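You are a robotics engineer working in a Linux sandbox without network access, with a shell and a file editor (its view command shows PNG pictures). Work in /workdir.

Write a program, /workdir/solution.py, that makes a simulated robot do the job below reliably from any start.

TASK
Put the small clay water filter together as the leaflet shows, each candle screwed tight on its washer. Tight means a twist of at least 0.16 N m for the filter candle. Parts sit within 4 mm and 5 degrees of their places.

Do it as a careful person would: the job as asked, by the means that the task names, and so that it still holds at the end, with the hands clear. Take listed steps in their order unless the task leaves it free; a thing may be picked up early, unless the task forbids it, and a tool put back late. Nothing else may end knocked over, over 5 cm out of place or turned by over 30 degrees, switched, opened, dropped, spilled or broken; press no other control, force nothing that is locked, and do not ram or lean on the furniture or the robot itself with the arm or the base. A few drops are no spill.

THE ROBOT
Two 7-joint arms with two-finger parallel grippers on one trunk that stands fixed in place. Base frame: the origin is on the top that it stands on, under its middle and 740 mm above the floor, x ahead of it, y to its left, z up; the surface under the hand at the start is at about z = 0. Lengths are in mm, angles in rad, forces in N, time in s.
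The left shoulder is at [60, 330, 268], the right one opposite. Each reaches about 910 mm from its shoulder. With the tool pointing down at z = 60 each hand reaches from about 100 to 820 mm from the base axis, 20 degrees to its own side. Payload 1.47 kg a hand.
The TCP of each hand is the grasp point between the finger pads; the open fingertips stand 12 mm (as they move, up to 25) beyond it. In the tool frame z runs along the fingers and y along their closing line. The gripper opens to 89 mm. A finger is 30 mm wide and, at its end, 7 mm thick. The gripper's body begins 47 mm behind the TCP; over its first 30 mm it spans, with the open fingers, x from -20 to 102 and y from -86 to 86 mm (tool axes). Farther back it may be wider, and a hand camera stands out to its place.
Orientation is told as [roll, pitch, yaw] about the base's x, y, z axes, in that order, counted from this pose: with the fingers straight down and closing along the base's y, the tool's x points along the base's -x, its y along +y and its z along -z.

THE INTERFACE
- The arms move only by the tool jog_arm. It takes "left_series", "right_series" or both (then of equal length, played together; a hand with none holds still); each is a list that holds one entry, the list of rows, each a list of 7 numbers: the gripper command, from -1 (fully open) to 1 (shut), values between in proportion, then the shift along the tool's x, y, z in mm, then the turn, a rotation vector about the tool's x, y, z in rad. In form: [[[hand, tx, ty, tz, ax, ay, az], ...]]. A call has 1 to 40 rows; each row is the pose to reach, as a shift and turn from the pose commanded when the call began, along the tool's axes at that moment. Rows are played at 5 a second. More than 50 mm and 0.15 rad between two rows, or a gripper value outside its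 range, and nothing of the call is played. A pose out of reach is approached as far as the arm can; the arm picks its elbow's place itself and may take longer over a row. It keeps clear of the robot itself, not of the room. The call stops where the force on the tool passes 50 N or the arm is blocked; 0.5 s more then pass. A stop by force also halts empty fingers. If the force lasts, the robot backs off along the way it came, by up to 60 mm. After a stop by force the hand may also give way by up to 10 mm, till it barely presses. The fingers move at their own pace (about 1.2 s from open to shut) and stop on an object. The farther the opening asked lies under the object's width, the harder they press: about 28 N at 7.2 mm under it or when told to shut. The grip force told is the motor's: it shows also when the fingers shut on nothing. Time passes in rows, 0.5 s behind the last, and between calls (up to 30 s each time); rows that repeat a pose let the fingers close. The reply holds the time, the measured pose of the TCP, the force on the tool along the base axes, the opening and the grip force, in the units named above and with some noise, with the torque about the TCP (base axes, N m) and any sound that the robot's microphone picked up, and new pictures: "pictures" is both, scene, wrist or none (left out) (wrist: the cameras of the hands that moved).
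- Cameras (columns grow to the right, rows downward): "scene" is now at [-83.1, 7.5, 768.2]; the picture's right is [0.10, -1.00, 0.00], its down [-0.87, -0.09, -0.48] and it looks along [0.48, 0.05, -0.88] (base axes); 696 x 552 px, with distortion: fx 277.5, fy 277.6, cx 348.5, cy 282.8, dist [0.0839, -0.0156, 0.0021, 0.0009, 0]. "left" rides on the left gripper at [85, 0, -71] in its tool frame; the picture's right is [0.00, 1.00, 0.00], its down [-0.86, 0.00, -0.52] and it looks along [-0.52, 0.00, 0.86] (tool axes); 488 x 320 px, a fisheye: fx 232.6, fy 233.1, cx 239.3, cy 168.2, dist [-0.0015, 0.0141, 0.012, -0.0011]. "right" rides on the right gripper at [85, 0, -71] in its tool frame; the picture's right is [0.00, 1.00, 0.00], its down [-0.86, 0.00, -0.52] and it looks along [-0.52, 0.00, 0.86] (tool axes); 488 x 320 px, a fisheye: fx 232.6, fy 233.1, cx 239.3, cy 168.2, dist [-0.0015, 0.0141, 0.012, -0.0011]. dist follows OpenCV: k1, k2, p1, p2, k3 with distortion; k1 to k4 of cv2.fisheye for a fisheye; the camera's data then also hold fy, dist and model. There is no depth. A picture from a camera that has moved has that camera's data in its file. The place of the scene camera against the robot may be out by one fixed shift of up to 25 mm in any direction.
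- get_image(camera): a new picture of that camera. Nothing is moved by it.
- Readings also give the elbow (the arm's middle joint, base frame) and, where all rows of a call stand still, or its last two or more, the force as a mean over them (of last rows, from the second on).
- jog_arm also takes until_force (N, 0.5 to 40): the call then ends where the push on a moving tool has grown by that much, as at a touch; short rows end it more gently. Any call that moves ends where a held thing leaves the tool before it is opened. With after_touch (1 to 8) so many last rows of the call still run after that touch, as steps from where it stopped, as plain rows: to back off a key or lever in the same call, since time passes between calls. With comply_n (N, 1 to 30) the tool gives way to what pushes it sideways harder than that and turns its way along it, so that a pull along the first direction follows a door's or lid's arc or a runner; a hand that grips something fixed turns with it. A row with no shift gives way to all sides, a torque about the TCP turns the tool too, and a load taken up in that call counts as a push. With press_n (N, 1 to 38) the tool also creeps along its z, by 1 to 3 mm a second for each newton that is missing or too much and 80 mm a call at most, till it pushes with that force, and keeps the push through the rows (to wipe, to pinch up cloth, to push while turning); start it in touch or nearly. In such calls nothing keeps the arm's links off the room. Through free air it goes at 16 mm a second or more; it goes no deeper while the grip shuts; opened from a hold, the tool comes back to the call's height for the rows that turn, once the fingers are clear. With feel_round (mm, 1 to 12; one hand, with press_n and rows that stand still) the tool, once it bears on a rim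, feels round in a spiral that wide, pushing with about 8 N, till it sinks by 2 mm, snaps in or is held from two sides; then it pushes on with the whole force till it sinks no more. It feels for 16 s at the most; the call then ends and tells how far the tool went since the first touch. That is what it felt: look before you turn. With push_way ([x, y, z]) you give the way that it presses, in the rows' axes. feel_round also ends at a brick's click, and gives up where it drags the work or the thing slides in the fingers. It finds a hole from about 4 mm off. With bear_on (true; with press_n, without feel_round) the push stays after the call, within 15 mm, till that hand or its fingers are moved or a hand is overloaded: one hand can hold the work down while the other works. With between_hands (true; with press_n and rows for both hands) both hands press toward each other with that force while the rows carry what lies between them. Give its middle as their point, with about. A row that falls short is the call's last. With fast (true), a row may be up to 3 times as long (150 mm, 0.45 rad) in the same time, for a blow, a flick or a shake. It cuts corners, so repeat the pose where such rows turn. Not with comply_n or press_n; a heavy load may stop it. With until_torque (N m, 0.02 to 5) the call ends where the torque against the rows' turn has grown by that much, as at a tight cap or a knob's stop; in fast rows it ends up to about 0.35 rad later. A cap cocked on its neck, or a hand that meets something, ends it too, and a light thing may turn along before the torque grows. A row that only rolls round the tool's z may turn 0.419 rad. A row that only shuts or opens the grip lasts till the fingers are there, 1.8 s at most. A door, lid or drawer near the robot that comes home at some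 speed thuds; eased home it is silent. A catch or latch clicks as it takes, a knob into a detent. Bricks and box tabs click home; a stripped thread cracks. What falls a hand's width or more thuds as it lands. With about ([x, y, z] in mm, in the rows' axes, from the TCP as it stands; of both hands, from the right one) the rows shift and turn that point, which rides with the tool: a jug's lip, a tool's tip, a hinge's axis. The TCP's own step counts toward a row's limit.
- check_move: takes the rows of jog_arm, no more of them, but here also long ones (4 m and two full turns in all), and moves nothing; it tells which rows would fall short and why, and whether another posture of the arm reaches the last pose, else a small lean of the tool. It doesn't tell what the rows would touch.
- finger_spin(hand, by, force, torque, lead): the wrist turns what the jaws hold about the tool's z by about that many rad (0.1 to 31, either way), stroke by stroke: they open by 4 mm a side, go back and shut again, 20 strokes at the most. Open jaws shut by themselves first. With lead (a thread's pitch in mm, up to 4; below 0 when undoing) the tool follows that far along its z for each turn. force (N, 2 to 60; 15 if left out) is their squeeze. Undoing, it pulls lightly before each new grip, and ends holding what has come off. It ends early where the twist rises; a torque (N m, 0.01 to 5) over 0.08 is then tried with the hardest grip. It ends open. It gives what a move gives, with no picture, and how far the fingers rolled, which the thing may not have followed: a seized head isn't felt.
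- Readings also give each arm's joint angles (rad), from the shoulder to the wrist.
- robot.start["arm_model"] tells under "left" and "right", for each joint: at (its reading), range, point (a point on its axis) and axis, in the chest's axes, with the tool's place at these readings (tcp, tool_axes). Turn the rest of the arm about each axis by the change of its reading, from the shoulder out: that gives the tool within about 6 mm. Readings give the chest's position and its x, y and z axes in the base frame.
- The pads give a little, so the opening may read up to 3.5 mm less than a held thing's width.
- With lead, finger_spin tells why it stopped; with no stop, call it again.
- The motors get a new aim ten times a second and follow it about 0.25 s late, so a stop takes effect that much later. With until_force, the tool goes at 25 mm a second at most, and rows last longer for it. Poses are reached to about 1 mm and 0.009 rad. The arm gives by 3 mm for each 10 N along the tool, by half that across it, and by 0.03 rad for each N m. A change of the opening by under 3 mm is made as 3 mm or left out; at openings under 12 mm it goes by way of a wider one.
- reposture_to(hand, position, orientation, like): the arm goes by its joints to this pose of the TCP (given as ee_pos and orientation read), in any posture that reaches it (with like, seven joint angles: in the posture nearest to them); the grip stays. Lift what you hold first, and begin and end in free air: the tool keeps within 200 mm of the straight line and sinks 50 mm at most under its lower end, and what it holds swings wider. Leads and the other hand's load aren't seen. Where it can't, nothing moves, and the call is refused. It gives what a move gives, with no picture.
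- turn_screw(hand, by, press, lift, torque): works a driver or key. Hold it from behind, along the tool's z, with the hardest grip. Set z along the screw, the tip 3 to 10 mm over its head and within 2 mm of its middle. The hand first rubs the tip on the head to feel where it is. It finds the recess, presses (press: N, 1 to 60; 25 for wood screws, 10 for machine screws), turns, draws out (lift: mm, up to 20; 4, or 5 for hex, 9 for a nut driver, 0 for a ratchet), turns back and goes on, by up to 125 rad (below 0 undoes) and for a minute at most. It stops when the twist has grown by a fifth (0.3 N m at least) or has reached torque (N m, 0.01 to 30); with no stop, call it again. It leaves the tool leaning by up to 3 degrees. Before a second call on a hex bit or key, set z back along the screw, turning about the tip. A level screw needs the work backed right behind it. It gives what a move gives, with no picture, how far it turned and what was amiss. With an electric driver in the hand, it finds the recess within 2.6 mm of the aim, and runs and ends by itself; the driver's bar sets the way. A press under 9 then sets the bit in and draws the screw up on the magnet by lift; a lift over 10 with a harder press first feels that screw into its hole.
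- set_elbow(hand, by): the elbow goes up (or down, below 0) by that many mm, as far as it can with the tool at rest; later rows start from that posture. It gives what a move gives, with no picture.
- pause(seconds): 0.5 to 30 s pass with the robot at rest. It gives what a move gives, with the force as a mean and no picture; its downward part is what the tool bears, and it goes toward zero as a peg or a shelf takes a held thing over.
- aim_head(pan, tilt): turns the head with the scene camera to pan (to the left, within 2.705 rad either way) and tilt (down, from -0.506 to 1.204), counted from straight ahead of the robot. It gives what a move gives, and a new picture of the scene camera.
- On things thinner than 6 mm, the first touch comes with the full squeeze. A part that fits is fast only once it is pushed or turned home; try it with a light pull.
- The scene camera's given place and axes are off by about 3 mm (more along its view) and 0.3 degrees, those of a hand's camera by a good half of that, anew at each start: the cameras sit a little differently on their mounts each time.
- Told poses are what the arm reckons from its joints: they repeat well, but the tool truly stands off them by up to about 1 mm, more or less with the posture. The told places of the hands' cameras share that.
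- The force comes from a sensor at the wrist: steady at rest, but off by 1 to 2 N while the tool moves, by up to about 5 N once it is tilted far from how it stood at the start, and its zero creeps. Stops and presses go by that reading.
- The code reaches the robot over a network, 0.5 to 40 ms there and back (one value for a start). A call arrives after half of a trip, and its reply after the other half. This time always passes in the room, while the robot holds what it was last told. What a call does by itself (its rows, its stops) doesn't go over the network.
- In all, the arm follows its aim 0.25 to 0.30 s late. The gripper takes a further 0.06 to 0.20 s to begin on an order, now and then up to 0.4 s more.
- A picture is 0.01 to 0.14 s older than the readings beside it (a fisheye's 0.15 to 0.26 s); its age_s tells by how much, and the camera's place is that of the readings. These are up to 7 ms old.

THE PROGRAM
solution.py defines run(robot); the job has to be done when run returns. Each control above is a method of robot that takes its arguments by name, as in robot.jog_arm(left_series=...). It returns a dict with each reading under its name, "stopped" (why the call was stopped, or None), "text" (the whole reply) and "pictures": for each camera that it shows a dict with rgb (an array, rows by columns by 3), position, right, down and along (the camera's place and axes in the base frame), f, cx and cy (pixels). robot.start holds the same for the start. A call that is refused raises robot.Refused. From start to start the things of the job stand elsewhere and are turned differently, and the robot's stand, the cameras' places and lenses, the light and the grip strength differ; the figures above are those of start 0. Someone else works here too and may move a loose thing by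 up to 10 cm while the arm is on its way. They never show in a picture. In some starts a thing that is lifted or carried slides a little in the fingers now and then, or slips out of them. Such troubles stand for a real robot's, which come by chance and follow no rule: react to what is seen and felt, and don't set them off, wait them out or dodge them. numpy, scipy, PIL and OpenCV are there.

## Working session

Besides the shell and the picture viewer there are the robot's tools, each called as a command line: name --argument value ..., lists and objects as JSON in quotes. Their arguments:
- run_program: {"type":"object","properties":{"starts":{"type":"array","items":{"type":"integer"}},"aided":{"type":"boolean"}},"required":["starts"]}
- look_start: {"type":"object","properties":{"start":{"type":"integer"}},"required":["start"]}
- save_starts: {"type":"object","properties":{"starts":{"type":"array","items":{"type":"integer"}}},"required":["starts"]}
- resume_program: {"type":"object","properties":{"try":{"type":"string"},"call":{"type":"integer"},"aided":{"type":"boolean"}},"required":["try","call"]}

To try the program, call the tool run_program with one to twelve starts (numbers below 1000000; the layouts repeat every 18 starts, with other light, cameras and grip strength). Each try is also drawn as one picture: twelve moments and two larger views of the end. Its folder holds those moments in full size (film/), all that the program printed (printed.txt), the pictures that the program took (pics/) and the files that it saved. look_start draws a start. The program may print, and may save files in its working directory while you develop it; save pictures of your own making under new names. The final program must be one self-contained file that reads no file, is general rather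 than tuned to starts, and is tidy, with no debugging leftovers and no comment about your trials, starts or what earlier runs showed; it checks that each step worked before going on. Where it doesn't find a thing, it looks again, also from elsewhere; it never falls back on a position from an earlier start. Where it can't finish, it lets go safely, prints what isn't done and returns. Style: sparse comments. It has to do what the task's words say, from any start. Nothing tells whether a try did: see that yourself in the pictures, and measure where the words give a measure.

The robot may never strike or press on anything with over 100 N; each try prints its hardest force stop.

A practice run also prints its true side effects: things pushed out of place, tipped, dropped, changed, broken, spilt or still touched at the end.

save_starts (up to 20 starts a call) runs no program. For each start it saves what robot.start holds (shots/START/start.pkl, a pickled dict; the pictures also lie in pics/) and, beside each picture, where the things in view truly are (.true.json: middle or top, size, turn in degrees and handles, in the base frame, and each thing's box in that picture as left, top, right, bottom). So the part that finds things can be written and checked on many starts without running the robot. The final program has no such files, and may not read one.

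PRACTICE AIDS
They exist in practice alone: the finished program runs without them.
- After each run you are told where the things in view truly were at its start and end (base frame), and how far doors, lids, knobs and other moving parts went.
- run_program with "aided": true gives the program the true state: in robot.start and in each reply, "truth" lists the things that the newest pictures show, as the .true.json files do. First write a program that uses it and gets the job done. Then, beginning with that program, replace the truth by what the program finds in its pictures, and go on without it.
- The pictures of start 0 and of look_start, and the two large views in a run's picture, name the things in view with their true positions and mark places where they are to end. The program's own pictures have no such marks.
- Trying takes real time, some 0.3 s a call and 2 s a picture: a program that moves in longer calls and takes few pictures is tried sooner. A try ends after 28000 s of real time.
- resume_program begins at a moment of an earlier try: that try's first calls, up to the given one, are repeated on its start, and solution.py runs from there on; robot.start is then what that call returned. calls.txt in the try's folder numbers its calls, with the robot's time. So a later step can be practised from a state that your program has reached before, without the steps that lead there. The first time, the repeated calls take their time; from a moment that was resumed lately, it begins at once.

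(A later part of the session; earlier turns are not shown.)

```bash
cd /workdir && for f in runs/03[4-9]*/log.txt runs/04[0-6]*/log.txt runs/053*/log.txt; do awk -v f=$(basename $(dirname $f)) '/> ease_out/{z=last; n=0} / \. (jog|rep)/{last=$0; n++} /> recover the .* slipped/{print f, $5, "moves",n, "| from", z; print "      ", last}' $f; done | sed -E 's/ +/ /g; s/\[ /[/g; s/STOP.*/STOP/; s/Mz [-0-9.]+ q7 [-0-9.]+//; s/LEAF.*//' | cut -c1-140
```

```text
034_start2 candle moves 93 | from 
 178 . jog l t255 [616.9 569. 128.5] w 0.0 g 16.0 F [-0.2 -1.1 4. ]  STOP
035_start2 candle moves 9 | from 
 178 . jog l t253 [616.4 569.3 127.4] w 0.0 g 15.9 F [-0.4 -1.8 4.9]  STOP
036_start17 washer moves 1 | from 117 . jog r t176 [619.3 -130.3 41.5] w 31.5 g 9.7 F [-0.1 -0.2 -0.3]  
 118 . jog r t176 [619.1 -130.6 70.5] w 36.8 g 1.2 F [-0.3 -0.1 -0.4]  STOP
036_start17 washer moves 1 | from 128 . jog r t189 [619.4 -127.8 36.4] w 31.5 g 10.5 F [-0.9 -0.4 4.3]  
 129 . jog r t191 [619.2 -127.8 64.6] w 30.4 g 0.0 F [-0.1 -0.1 -0.5]  STOP
038_start15 ring moves 2 | from 465 . jog r t814 [273.1 -185.2 42.3] w 11.5 g 19.1 F [-0.9 -0.7 0.3]  
 467 . rep r t817 [297.9 -169.1 242.1] w 4.0 g 0.1 F [0.1 -0.3 5.1]  STOP
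040_start30 plate moves 2 | from 114 . jog r t163 [174.8 -86.5 51.6] w 4.8 g 27.1 F [0. 0.2 0.1]  
 116 . rep r t166 [218.4 8.5 232.8] w 0.0 g 20.9 F [0.4 -0.5 0.6]  STOP
040_start43 candle moves 1 | from 185 . jog l t254 [499.7 258.8 45.5] w 43.7 g 27.1 F [-0.1 -0.4 0.4]  
 186 . jog l t256 [500.8 258.8 80.1] w 11.5 g 2.4 F [-2.3 0.4 7.5]  STOP
041_start116 lid moves 2 | from 631 . jog l t1063 [574.6 356.4 64.1] w 32.0 g 28.1 F [1.9 -0.5 0.1]  
 633 . rep l t1066 [605.3 328.6 198.6] w 0.0 g 19.0 F [-3.6 1.2 -6.9]  STOP
041_start122 plate moves 2 | from 89 . jog r t132 [361.6 -130.7 51.4] w 4.8 g 26.1 F [0.1 0.2 0.3]  
 91 . rep r t136 [423.7 -28.2 164.3] w 0.0 g 22.9 F [-2.2 3.5 3.1]  STOP
041_start122 candle moves 1 | from 322 . jog r t527 [400.1 -114.5 45.5] w 44.9 g 27.1 F [0. 0. -0.5]  
 323 . jog r t528 [400.3 -114.4 75.6] w 32.0 g 1.3 F [0.2 0.2 -0.5]  STOP
041_start125 candle moves 2 | from 316 . jog l t517 [418.3 330.2 44.2] w 44.4 g 27.1 F [-0.5 -0.4 0.2]  
 318 . rep l t521 [428. 329.7 198.2] w 12.6 g 1.1 F [1. -0.5 3.2]  STOP
042_start112 plate moves 2 | from 94 . jog r t132 [174.3 -86.9 51.5] w 4.7 g 26.3 F [0.2 -0.2 -0.4]  
 96 . rep r t135 [223.2 17. 257.6] w 0.0 g 21.0 F [0.2 0. -0.7]  STOP
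042_start116 washer moves 1 | from 93 . jog r t133 [620.4 -129.5 41.5] w 31.7 g 9.1 F [-0.5 0.3 0.8]  
 94 . jog r t134 [619.9 -129.8 71. ] w 30.7 g 0.0 F [-0.5 0.8 0.4]  STOP
042_start116 ring moves 2 | from 483 . jog r t799 [648.8 -14.7 41.9] w 11.7 g 21.8 F [-0.2 0.5 0. ]  
 485 . rep r t802 [567.4 -58.3 354.8] w 2.9 g 0.1 F [-1.3 0. 4.2]  STOP
042_start122 candle moves 1 | from 415 . jog l t669 [651.6 741.4 37.7] w 43.9 g 27.1 F [-1.4 0. 0.4]  
 416 . jog l t670 [651.4 741.2 107. ] w 13.1 g 1.4 F [-1. -0.3 0.4]  
043_start118 candle moves 1 | from 209 . jog r t300 [414.2 -82.4 46.5] w 43.6 g 20.8 F [-0.8 0. 2.4]  
 210 . jog r t302 [416.6 -81.2 80.2] w 0.0 g 14.8 F [0.1 1.3 4. ]  STOP
043_start122 candle moves 2 | from 197 . jog r t274 [392. -14.7 46. ] w 44.4 g 26.4 F [0.3 -0.6 0.2]  
 199 . rep r t277 [378.5 -0.8 154.5] w 13.6 g 1.5 F [0.2 0.2 2. ]  STOP
043_start122 candle moves 1 | from 423 . jog l t676 [651.6 740.8 38.1] w 43.9 g 27.1 F [-0.2 0.5 1.4]  
 424 . jog l t678 [651.1 741. 87. ] w 27.1 g 1.4 F [-1.1 -0.2 0.2]  
046_start304 candle moves 2 | from 186 . jog l t264 [421.1 345.6 45.9] w 43.9 g 24.2 F [-0.8 -0.6 2.8]  
 188 . rep l t269 [421.2 344.9 255.5] w 12.8 g 1.6 F [0. 0.1 -0.1]  STOP
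046_start308 candle moves 2 | from 329 . jog l t568 [648. 639. 39.7] w 43.7 g 23.3 F [0.6 0.9 0. ]  
 331 . rep l t571 [672. 559. 90.3] w 9.9 g 1.1 F [3. -1.5 2.5]  STOP
046_start313 washer moves 1 | from 102 . jog r t150 [275.7 -248. 42. ] w 31.6 g 2.2 F [0. 0. -0.2]  STOP
 103 . jog r t152 [275.6 -247.9 72.1] w 30.8 g 0.2 F [-0.2 0.3 -0.3]  
046_start313 washer moves 1 | from 160 . jog l t233 [385.6 40.9 192.2] w 31.6 g 1.6 F [-1.5 2.1 0.1]  
 161 . jog l t234 [386.1 40. 222.5] w 31.2 g 0.2 F [0.4 0.5 -0.3]  
046_start314 ring moves 17 | from 499 . jog r t884 [500.8 -15.4 43. ] w 11.5 g 16.3 F [0.3 -0.2 -0.2]  
 530 . rep r t934 [345. -14. 166.5] w 5.2 g 6.0 F [-2.6 -2.4 9.8]  
046_start320 candle moves 1 | from 386 . jog l t664 [654.1 744.5 37.3] w 44.5 g 27.1 F [-0.4 -1. 1.5]  
 387 . jog l t666 [653.7 743.6 150. ] w 24.5 g 0.9 F [-0.2 -0.9 1. ]  
053_start122 candle moves 1 | from 202 . jog r t290 [393.1 -17.8 40.7] w 44.4 g 26.9 F [-0.2 -0.3 -0.2]  
 203 . jog r t292 [394.7 -17.4 79.3] w 0.0 g 5.8 F [-4.1 -1.8 15.9]  STOP
053_start122 lid moves 2 | from 605 . jog l t1042 [575.1 354.8 64. ] w 31.5 g 28.4 F [-0.7 0. 0.9]  
 607 . rep l t1046 [585.1 355.1 198.7] w 0.0 g 19.2 F [-7.1 0.2 -11.6]  STOP
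053_start320 candle moves 2 | from 213 . jog r t310 [391.2 -10.9 40.9] w 44.5 g 27.6 F [1. 0.3 0.4]  
 215 . rep r t313 [362. 11.9 207.4] w 0.0 g 9.8 F [1.4 0.9 2.7]  STOP
053_start331 washer moves 1 | from 155 . jog l t224 [197.3 -326.1 42.5] w 31.7 g 9.3 F [0.1 0.6 -0.7]  
 156 . jog l t225 [197. -325.7 92.5] w 30.7 g 0.1 F [0.1 0.4 -1.2]  STOP
053_start331 washer moves 1 | from 180 . jog l t268 [196.8 -325.3 42. ] w 33.6 g 1.5 F [-0.1 0.7 -0.8]  STOP
 181 . jog l t269 [196.6 -325.1 72.2] w 31.4 g 0.0 F [0. 0.5 -1. ]  STOP
053_start338 candle moves 1 | from 277 . jog l t442 [413.9 371.4 41.1] w 43.5 g 24.6 F [-0.5 -0.1 0.3]  
 278 . jog l t443 [417.5 370.6 79.6] w 0.0 g 22.2 F [-1.3 -1.6 6.5]  STOP
053_start338 candle moves 1 | from 295 . jog l t468 [411.4 365. 40.8] w 44.4 g 28.1 F [-0.4 -0.6 0.1]  
 296 . jog l t469 [414.6 364.4 79.5] w 0.0 g 19.6 F [-3.6 -3.4 13.1]  STOP
```

```bash
cd /workdir && ls && ls runs | tail -12 && wc -l src/*.py && cp -r src src_bak_053 && cat build.sh
```

```text
__pycache__
build.sh
dev
lg.sh
pics
runs
sh.sh
shots
solution.py
src
src_bak_039
src_bak_041
src_bak_044
src_bak_046
start0
tmp
tw.sh
053_start122
053_start313
053_start314
053_start320
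053_start323
053_start327
053_start328
053_start330
053_start331
053_start333
053_start338
053_start341
   362 src/a_geometry.py
   424 src/b_vision.py
   332 src/c_motion.py
   548 src/d_cell.py
   525 src/e_steps.py
  2191 total
#!/bin/bash
# usage: build.sh final | build.sh [LAST [RUN STEP]]
cd /workdir
cat src/a_geometry.py src/b_vision.py src/c_motion.py src/d_cell.py src/e_steps.py > solution.py
if [ "$1" != final ]; then
  if [ -n "$2" ]; then R="('$2',$3)"; else R=None; fi
  printf "\nLAST=${1:-99}; RESUME=$R\n" >> solution.py; cat dev/harness.py >> solution.py; if [ -n "$TWEAK" ]; then cat dev/$TWEAK.py >> solution.py; fi
fi
python -m py_compile solution.py && python -m pyflakes solution.py 2>/dev/null | head
```

```bash
cd /workdir && cat src/e_steps.py
```

```text
# ---------------------------------------------------------------- the leaflet's steps

PITCH, TIGHT, TIGHT_ENOUGH, PUSH, CANDLE_WEIGHT = 2.0, 0.245, 0.2, 8.0, 1.2
PLATE_SEAT, WASHER_SQUASHED, RING_THICK = 137.0, 3.5, 5.0


class Job(Cell):

    def attempt(self, step, tries=12):
        for arm in self.arms:
            arm.shunned.clear()
        for failures in range(1, tries):
            try:
                return step()
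            except Failed as failure:
                print(f"{failure}; trying again")
                self.recover(failure, failures)
        return step()

    def recover(self, failure, failures):
        """Gets the hands clear, finds what has strayed, and sees to it that the next try goes about it differently."""
        for arm in self.arms:
            arm.shunned.append(arm.goal)
            with contextlib.suppress(Failed):
                self.check_grip(arm)
            with contextlib.suppress(Failed):
                if arm.held and isinstance(failure, Askew):
                    arm.rise(70)
                elif arm.room(arm.q)[0] < 15:
                    arm.rise(0)
            if arm.held and (isinstance(failure, (Askew, Blocked)) or failures % 4 == 0):
                with contextlib.suppress(Failed):
                    self.set_aside(arm)
        self.disturbed.update(self.mounted)
        if isinstance(failure, Lost):
            self.search(failure.thing)
        for thing in self.strays():
            try:
                self.observe(self.use(self.nearer(thing)), thing)
            except Lost:
                self.search(thing)
            except Failed:
                continue

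    def search(self, thing):
        """Forgets where a loose thing was, and looks for it everywhere."""
        if thing in self.loose(thing.kind) and thing.kind != "lower pot":
            self.things.remove(thing)
            self.vacant.append(thing.middle)
            with contextlib.suppress(Failed):
                self.hunt([thing.kind])

    def free_hands(self):
        for arm in self.arms:
            if arm.held:
                self.set_aside(arm)

    def fetch(self, kind, suits=lambda arm, thing: True):
        """Takes a loose thing of the kind, unless one is in a hand already; returns the arm."""
        for arm in self.arms:
            if arm.held and arm.held.kind == kind:
                return arm
        self.free_hands()
        if not self.loose(kind):
            self.hunt([kind])
        return self.pick_any(sorted(self.loose(kind), key=lambda thing: norm(thing.p - self.the("lower pot").p)), suits)

    def pick_any(self, things, suits=lambda arm, thing: True):
        """Takes the first of the things that a hand can get at, with a hand that suits it if it can; returns the arm."""
        for remedy in (self.look_again, self.make_room, None):
            choices = [(arm, thing) for thing in things for arm in self.arms if arm.distance(thing) < 880]
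            choices.sort(key=lambda pair: (not suits(*pair), pair[0] is not self.nearer(pair[1])))
            for arm, thing in choices:
                with contextlib.suppress(Blocked):
                    self.pick(self.use(arm), thing)
                    return arm
            if remedy:
                remedy(things[0])
        raise Failed(f"no hand can get at the {things[0].kind}")

    def look_again(self, thing):
        arm = self.use(self.nearer(thing))
        for each in [thing] + self.neighbours(thing, 90):
            self.observe(arm, each)

    def make_room(self, thing):
        """Moves away the loose thing that crowds this one most."""
        for other in self.neighbours(thing, 90):
            for arm in sorted(self.arms, key=lambda a: a.distance(other)):
                with contextlib.suppress(Blocked):
                    self.pick(self.use(arm), other)
                    return self.set_aside(arm, away_from=thing)

    def inspect(self, arm, thing):
        """Two slanting views of a thing from different sides."""
        views = [self.picture(arm, thing, 40)]
        return views + [self.picture(arm, thing, 40, views)]

    def measure_pot(self, views):
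        """Measures the lower pot in those of the views where the things on it don't hide it."""
        return any(self.measure(self.the("lower pot"), some) for some in [views] + [[view] for view in views])

    def check_tap(self, arm):
        """Takes note if the lower pot has turned."""
        pot = self.the("lower pot")
        handle = pot.p + np.outer([115, 132, 150], self.tap) + UP * TAP_HEIGHT
        with contextlib.suppress(Blocked):
            views = [arm.view(handle, 260, 30, (), self.things)]
            if self.measure_pot(views) and visible(views[0], handle, self.things).all():
                tap = find_tap(pot, views, bearing(self.tap) + np.radians(np.arange(-40, 41, 2)))
                self.tap = tap if tap is not None and degrees_between(tap, self.tap) > 2 else self.tap

    def take_hold(self, arm, thing):
        """Grips a thing that stands in its place."""
        release = GRIPS[thing.kind].release
        arm.set_opening(release)
        p, R, cost = axial_grasps(thing, self.board)
        i, q = arm.approach(p, R, cost, -55 * R[:, :, 2], release, lambda q: np.abs(arm.roll_room(1, q) - 4))
        arm.travel(q)
        self.grasp(arm, thing, p[i], R[i])

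    def secure_candles(self):
        """Candles that lie on the board's very edge may roll off, so they are moved farther in."""
        for _ in range(8):
            self.free_hands()
            risky = [c for c in self.loose("candle") if c.tilt > 25 and c.middle[2] > 31 and self.board.inset(c.middle) < 18]
            if risky:
                self.pick_any(sorted(risky, key=lambda candle: self.board.inset(candle.middle)))
            elif self.lacks(["candle"]):
                self.hunt(["candle"])
            else:
                return
        raise Failed("the candles won't stay on the board")

    # ---- plate

    def place_plate(self):
        arm = self.fetch("plate")
        plate, pot = arm.held, self.the("lower pot")
        self.observe(arm, pot)
        seat = Thing("plate", flat(pot.middle) + UP * (BOARD_TOP + PLATE_SEAT))
        self.bring(arm, [seat], 45, spins=bearing(-self.tap) + PLATE_LEAD + fan(3))
        self.align(arm, seat, 14)
        if not self.lower(arm, seat, 3.5):
            arm.shift(UP * 20)
            raise Failed("the plate doesn't go into the pot's mouth")
        self.let_go(arm)
        self.shift(plate, Thing("plate", flat(plate.p) + UP * seat.p[2], turn(UP * bearing(plate.R[:, 0]))))
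        if not self.measure(plate, self.inspect(arm, plate), loosely=True):
            raise Failed("the plate isn't on the pot")
        if plate.tilt > 2 or norm(plate.p - seat.p) > 5:
            raise Failed("the plate sits askew")
        self.shift(plate, Thing("plate", flat(plate.p) + UP * seat.p[2], turn(UP * bearing(plate.R[:, 0]))))
        self.mounted.append(plate)

    def sight_stud(self, arm, stud):
        """Measures the plate with this stud in sight; returns the views."""
        plate, views = self.the("plate"), []
        for _ in range(3):
            top = plate.studs[stud] + UP
            views.append(arm.view(top + 6 * heading(fan(4)), 170, 10, views, self.occluders(plate)))
            if self.measure(plate, views[-1:]) and stud in self.studs_seen:
                return views[-1:]
        self.observe(arm, plate)
        raise Failed("can't see the stud")

    # ---- washers

    def place_washer(self, stud):
        arm = self.fetch("washer")
        washer, plate = arm.held, self.the("plate")
        if degrees_between(arm.load.axis, -UP) > 25:
            raise Askew("the washer is tilted in the fingers")
        views = self.sight_stud(arm, stud)
        _, view = self.bring(arm, [Thing("washer", plate.studs[stud] - UP * STUD_LENGTH)], 55)
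        self.measure(plate, views + [view])
        seat = Thing("washer", plate.studs[stud] - UP * STUD_LENGTH)
        if not any(height < 11 for height in self.pecks(arm, seat, STUD_LENGTH, 5)):
            raise Askew("the washer doesn't go onto its stud")
        self.let_go(arm)
        if not self.washer_lies(arm, washer, seat):
            self.tamp(arm, washer, seat)
            if not self.washer_lies(arm, washer, seat):
                raise Failed("the washer doesn't lie round its stud")
        self.mounted.append(washer)

    def washer_lies(self, arm, washer, seat):
        self.shift(washer, seat)
        seen = self.measure(washer, [arm.look(), self.picture(arm, washer)], loosely=True)
        return seen and washer.tilt < 6 and norm(washer.p - seat.p) < 3

    def tamp(self, arm, washer, seat):
        """Pushes a washer that hangs on its stud down, with a fingertip on either side of the stud."""
        if norm(flat(washer.middle - seat.p)) > 10:
            raise Failed("the washer has fallen beside its stud")
        opening = 20
        self.shift(washer, seat)
        self.disturbed.add(washer)
        arm.set_opening(opening)
        p, R = np.tile(seat.at(seat.height + fingertip(opening)), (12, 1)), down(fan(12)[:, None])
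        i, q = arm.approach(p, R, np.zeros(12), UP * 45, opening)
        arm.travel(q)
        arm.line(p[i], R[i], step=2, until_force=6)
        arm.rise(45)

    def pecks(self, arm, seat, length, clear):
        """Lowers the load onto a stud of that length again and again, a little aside each time; yields where it bears."""
        close, highest = [np.zeros(3), *1.3 * heading(fan(6))], 0.0
        for asides in (close, close + [*2.4 * heading(fan(12) + 0.25)]):
            self.align(arm, seat, length + clear)
            p, R = arm.aim
            for aside in asides:
                if aside.any():
                    arm.play([(flat(arm.aim[0]) + UP * p[2], R)] + [(p + aside, R)] * 2)
                self.lower(arm, seat, 0, forces=[1.5])
                highest = max(highest, arm.carried.p[2] - seat.p[2])
                yield arm.carried.p[2] - seat.p[2]
                if asides is close and highest > length + 0.3:
                    break
            # The camera is unsure of how far off the load is; the height at which it bore on the stud settles that.
            ray = arm.carried.p - arm.pose[0] - arm.pose[1] @ arm.eye
            arm.load.p += arm.pose[1].T @ ray * np.clip(length - 1 - highest, -8, 4) / ray[2]
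            arm.line(flat(arm.aim[0]) + UP * (p[2] + 3))
        arm.shift(UP * 25)

    # ---- candles

    def reaching(self, stud):
        over = np.tile(self.the("plate").studs[stud] + UP * 190, (4, 1))
        return [arm for arm in self.arms if len(arm.chain.postures(over, down(fan(4)[:, None]))[0])] or self.arms

    def fetch_candle(self, stud):
        """Gets a candle, held by its white end, into a hand that reaches over the stud; returns that arm."""
        able = self.reaching(stud)
        for _ in range(4):
            arm = self.fetch("candle", lambda a, candle: (a.other if candle.tilt > 25 else a) in able and a.distance(candle) < 620)
            slant, height = degrees_between(arm.load.axis, -UP), (UP * (fingertip(44) - CANDLE_BITE) - arm.load.p) @ arm.load.axis
            if slant < 12 and arm in able:
                return arm
            if passable(height, slant) and arm.other in able:
                return self.hand_over(arm)
            self.set_aside(arm)
        raise Failed("can't get a candle into the right grip")

    def mount_candle(self, stud):
        arm, plate = self.regain_candle(stud) or self.start_candle(stud), self.the("plate")
        candle, tight = arm.held, self.screw(arm)
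        if not tight and not self.threaded(arm):
            raise Askew("the candle doesn't catch its thread")
        self.screwer = arm
        self.let_go(arm, 50)
        if not tight:
            raise Failed("the candle doesn't tighten")
        self.shift(candle, Thing("candle", plate.studs[stud] - UP * (STUD_LENGTH - WASHER_SQUASHED)))
        self.mounted.append(candle)

    def start_candle(self, stud):
        """Sets a candle onto the stud; returns the arm that holds it."""
        arm, plate = self.fetch_candle(stud), self.the("plate")
        views = self.sight_stud(arm, stud)
        _, view = self.bring(arm, [Thing("candle", plate.studs[stud] - UP * STUD_ENTRY)], 105,
                             q_cost=lambda q: np.abs(arm.roll_room(1, q) - 5))
        self.measure(plate, views + [view])
        if degrees_between(arm.load.axis, -UP) > 5:
            raise Askew("the candle has slid in the fingers")
        arm.burden = arm.weight()
        for height in self.pecks(arm, Thing("candle", plate.studs[stud] - UP * STUD_ENTRY), STUD_ENTRY, 9):
            if height < 3.5 or self.threaded(arm):
                return arm
        raise Askew("the candle doesn't go onto its stud")

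    def regain_candle(self, stud):
        """Takes hold of a candle that was left on the stud, if there is one; returns that arm."""
        plate = self.the("plate")
        for candle in self.loose("candle"):
            if norm(flat(candle.p - plate.studs[stud])) < 25 and all(candle is not arm.held for arm in self.arms):
                arm = self.use(min(self.reaching(stud), key=lambda a: a.distance(candle)))
                self.observe(arm, candle)
                if candle.tilt < 6 and norm(flat(candle.p - plate.studs[stud])) < 25:
                    arm.burden = arm.weight() + CANDLE_WEIGHT
                    self.take_hold(arm, candle)
                    arm.hold(candle)
                    return arm
        return None

    @staticmethod
    def threaded(arm):
        """Whether the candle has caught its thread: a light pull then takes up the plate's weight too."""
        arm.shift(UP * 4, step=2)
        caught = arm.weight() > arm.burden + 1.0
        if caught:
            arm.shift(-UP * 4, step=2)
        return caught

    def screw(self, arm):
        """Turns the held candle in, stroke by stroke; tells whether the wrist then feels it tight."""
        turned, slack = 0.0, arm.twisting(4)
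        while turned < 40:
            if arm.roll_room(1) < 0.7:
                self.regrip(arm)
            before, slow = arm.pose[1], turned > 16
            stroke = min(arm.roll_room(1), 2.3 if slow else max(16.1 - turned, 0.5))
            free = arm.twist(stroke, arm.carried.p, PITCH, 0.06 if slow else 0.145, until_torque=0.08)
            turned += stroke if free else wrap(bearing(before[:, 0]) - bearing(arm.pose[1][:, 0]) - stroke / 2) + stroke / 2
            self.check_grip(arm)
            if not free:
                break
        return self.tighten(arm, slack)

    def tighten(self, arm, slack):
        """Small turns under a push, which keeps the pot from turning along."""
        if arm.roll_room(1) < 0.35:
            self.regrip(arm)
        twists, depth = [], 0.0
        for _ in range(16):
            twists.append(arm.twisting() - slack)
            slipping = max(twists[-2:]) <= max(twists[:-2], default=0)
            if max(twists) > (TIGHT_ENOUGH if slipping else TIGHT):
                break
            sink = min(0.3 * (PUSH - arm.burden - arm.reading("contact_force")[2]), 2.5, 5 - depth)
            if sink > 0.3:
                arm.shift(-UP * sink, settle=0)
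                depth += sink
            arm.twist(0.04, arm.carried.p, PITCH, 0.04)
        arm.shift(UP * depth, settle=0)
        return max(twists) > TIGHT_ENOUGH

    def regrip(self, arm):
        candle = arm.carried
        arm.set_opening(GRIPS["candle"].release)
        arm.line(flat(candle.p) + UP * arm.aim[0][2], down(bearing(-arm.aim[1][:, 0])), settle=0)
        arm.twist(-arm.roll_room(-1), arm.aim[0], 0, 0.4)
        arm.trim(np.zeros(3), candle.p)
        arm.set_opening(0)
        arm.hold(arm.held, Thing("candle", flat(arm.pose[0]) + UP * candle.p[2]))

    def measure_turn(self, views):
        """Measures the plate's turn by the candles on it; tells whether they show."""
        plate, candles = self.the("plate"), [t for t in self.mounted if t.kind == "candle"]
        turned = [[Thing("candle", plate.p + turn(UP * lag) @ (candle.p - plate.p)) for candle in candles]
                  for lag in np.radians(np.arange(-54, 55, 6))]
        trials = max(turned, key=lambda trio: sum(likeness(t, views, [o for o in trio + [plate] if o is not t]) for t in trio))
        lags = [wrap(bearing(trial.p - plate.p) - bearing(candle.p - plate.p)) for trial, candle in zip(trials, candles)
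                if fit(trial, views, near(trial, 30, 0.7, 0.4), trials + [plate]) > 0.42]
        if len(lags) > 1:
            self.shift(plate, Thing("plate", plate.p, turn(UP * np.median(lags)) @ plate.R))
        return len(lags) > 1

    def centre_plate(self):
        """Tightening shifts and turns the plate; the last candle serves as a handle to bring it back."""
        self.free_hands()
        arm, plate, pot = self.use(self.screwer), self.the("plate"), self.the("lower pot")
        self.check_tap(arm)
        for tries_left in (2, 1, 0):
            views = self.inspect(arm, plate)
            if not (self.measure(plate, views) and self.measure_turn(views)):
                self.observe(arm, plate)
                raise Failed("can't make out how the plate sits")
            self.measure_pot(views)
            # It is turned clockwise only, the way that keeps the candle tight.
            excess = max(0.0, (bearing(plate.R[:, 0]) - bearing(-self.tap) + 0.06) % (2 * np.pi / 3) - 0.06)
            if norm(flat(pot.p - plate.p)) < 1.3 and excess < 0.035 or not tries_left:
                return self.disturbed.discard(plate)
            goal = Thing("plate", flat(pot.p) + UP * plate.p[2], turn(-UP * excess) @ plate.R)
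            self.take_hold(arm, self.mounted[-1])
            (p, R), poses = arm.aim, []
            for k in np.linspace(0, 1, 4 + int(excess / 0.04))[1:]:
                spin = turn(-UP * excess * k)
                poses.append((plate.p + (goal.p - plate.p) * k + spin @ (p - plate.p), spin @ R))
            arm.play(poses + poses[-1:])
            self.shift(plate, goal)
            arm.set_opening(GRIPS["candle"].release)
            arm.rise(50)

    # ---- sealing ring

    def place_ring(self):
        plate = self.the("plate")
        if plate in self.disturbed:
            self.centre_plate()
        inside = [ring for ring in self.loose("ring") if norm(ring.p - plate.at(PLATE_FLOOR)) < 40
                  and all(ring is not arm.held for arm in self.arms)]
        ring = inside[0] if inside else self.lay_ring()
        for _ in range(3):
            self.find_ring(self.use(self.nearer(ring)), ring)
            if ring.tilt < 3.3 and norm(ring.p - plate.at(PLATE_FLOOR + 2)) < 4:
                self.shift(ring, Thing("ring", flat(ring.p) + UP * plate.at(PLATE_FLOOR)[2]))
                self.mounted.append(ring)
                return
            self.nudge_ring(ring)
        raise Failed("the ring doesn't lie on the plate's floor")

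    def lay_ring(self):
        """Lowers the ring over the candles and lets it go; returns it."""
        arm = self.fetch("ring")
        ring, plate = arm.held, self.the("plate")
        if degrees_between(arm.load.axis, -UP) > 8:
            raise Askew("the ring droops in the fingers")
        views = self.observe(arm, plate)
        for drop in range(22, 50, 3):
            with contextlib.suppress(Blocked):
                self.bring(arm, [Thing("ring", plate.at(PLATE_FLOOR + drop))], 115 - drop, spins=fan(72))
                break
        else:
            raise Blocked("no room for the ring")
        self.align(arm, Thing("ring", plate.at(PLATE_FLOOR)), drop + 8)
        self.measure(plate, views + [self.check_load(arm)])
        # The fingers don't fit between the candles and the rim, so the ring is let go with their tips just over the rim.
        tips = arm.pose[0][2] - fingertip(arm.width) - plate.at(plate.height)[2]
        height = arm.carried.p[2] - plate.at(PLATE_FLOOR)[2] - tips + drop - 19.5
        self.align(arm, Thing("ring", plate.at(PLATE_FLOOR)), height, 0.35)
        self.let_go(arm)
        return ring

    def find_ring(self, arm, ring):
        """Measures the ring in the plate by its inner edge, as the outer one lies in the rim's shadow."""
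        plate = self.the("plate")
        self.shift(ring, Thing("ring", plate.at(PLATE_FLOOR)))
        views = [self.picture(arm, ring, 25)]
        views.append(self.picture(arm, ring, 25, views))
        trials = [Thing("ring", plate.at(PLATE_FLOOR + 9), turn(0.115 * way)) for way in heading(fan(6))]
        best = 0.0, None
        for trial in [ring.copy()] + trials + [Thing("ring", plate.at(plate.height))]:
            quality = fit(trial, views, near(trial, 10, 6, 4), self.occluders(ring), within=ring.radius - 5)
            best = max(best, (quality, trial), key=lambda pair: pair[0])
            if best[0] > 0.85:
                break
        if best[0] < 0.5:
            raise Lost(ring)
        self.shift(ring, best[1])
        self.disturbed.discard(ring)

    def nudge_ring(self, ring):
        """Pushes the side of the ring that hangs on the rim inward, with the tips of the shut fingers."""
        plate = self.the("plate")
        out = unit(flat(-ring.axis if ring.tilt > 3.3 else ring.p - plate.p))
        lean, quarter = np.transpose(list(itertools.product((0.0, 0.2, 0.4), range(4))))
        leaning = turn(np.cross(UP, out) * lean[:, None])
        R = leaning @ down((bearing(out) + quarter * np.pi / 2)[:, None])
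        edge = plate.at(plate.height + 2) + out * (plate.radius + 7)
        p = edge + leaning @ out * np.where(quarter % 2, 7, 15)[:, None] - R[:, :, 2] * fingertip(0)
        for arm in sorted(self.arms, key=lambda a: a.distance(ring)):
            with contextlib.suppress(Blocked):
                self.use(arm).set_opening(0)
                i, q = arm.approach(p, R, 3 * lean + 2 * (quarter != 2), UP * 60 + out * 10, 0)
                arm.travel(q)
                if arm.line(p[i], R[i], step=5, until_force=4):
                    arm.shift(-out * (plate.radius + 7 - ring.radius + 1), step=1, until_force=3)
                arm.shift(out * 8)
                arm.rise(50)
                return

    # ---- upper pot and lid

    def stack(self, kind, base, height, rise, entry):
        """Sets a thing of the kind on the base, whose rim stands entry over the seat."""
        arm = self.fetch(kind)
        thing, pot, before = arm.held, self.the("lower pot"), base.at(height)
        self.observe(arm, base)
        guesses_of_axis = [p for p in (base.p, before, pot.p) if norm(flat(p - base.p)) < 3]
        seat = Thing(kind, flat(np.mean(guesses_of_axis, 0)) + UP * base.at(height)[2])
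        self.bring(arm, [seat], rise)
        if rise > entry + 40:
            self.align(arm, seat, rise - 5)
        self.set_down(arm, seat, entry + 4)
        for tries_left in (2, 1, 0):
            views = self.inspect(arm, thing)
            if not self.measure(thing, views, loosely=True):
                raise Failed(f"the {kind} isn't in its place")
            if thing.tilt > 3 or norm(thing.p - seat.p) > 5.5:
                raise Failed(f"the {kind} sits askew")
            self.shift(thing, Thing(kind, flat(thing.middle) + UP * seat.p[2]))
            if not self.measure_pot(views) or norm(flat(pot.middle - thing.p)) < 2 or not tries_left:
                break
            seat = Thing(kind, flat(pot.middle) + UP * seat.p[2])
            self.take_hold(arm, thing)
            arm.hold(thing)
            arm.shift(UP * 3, step=2)
            self.set_down(arm, seat, 3)
        self.mounted.append(thing)

    def set_down(self, arm, seat, height):
        thing = arm.held
        self.align(arm, seat, height)
        if not self.lower(arm, seat, 3.5, forces=(4, 4), beyond=9):
            arm.shift(UP * 25)
            raise Failed(f"the {thing.kind} doesn't go home")
        self.let_go(arm)
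        self.shift(thing, seat)

    def place_upper_pot(self):
        plate = self.the("plate")
        self.stack("upper pot", plate, PLATE_FLOOR + RING_THICK, 112, plate.height - PLATE_FLOOR - RING_THICK)

    def place_lid(self):
        pot = self.the("upper pot")
        self.stack("lid", pot, pot.height - LID_SPIGOT, 45, LID_SPIGOT)

    def withdraw(self):
        for arm in self.arms:
            with contextlib.suppress(Failed):
                if arm.held:
                    self.set_aside(arm)
            with contextlib.suppress(Failed):
                arm.park()


def run(robot):
    job = Job(robot)
    steps = [("finding the parts", job.survey), ("securing the candles", job.secure_candles), ("the plate", job.place_plate)]
    steps += [(f"washer {stud + 1}", functools.partial(job.place_washer, stud)) for stud in range(3)]
    steps += [(f"candle {stud + 1}", functools.partial(job.mount_candle, stud)) for stud in range(3)]
    steps += [("centring the plate", job.centre_plate), ("the sealing ring", job.place_ring),
              ("the upper pot", job.place_upper_pot), ("the lid", job.place_lid)]
    for done, (_, step) in enumerate(steps):
        try:
            job.attempt(step)
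        except Failed as failure:
            print(f"Stopped: {failure}. Not done: {', '.join(name for name, _ in steps[done:])}.")
            break
    else:
        print("The filter is put together.")
    job.withdraw()
```

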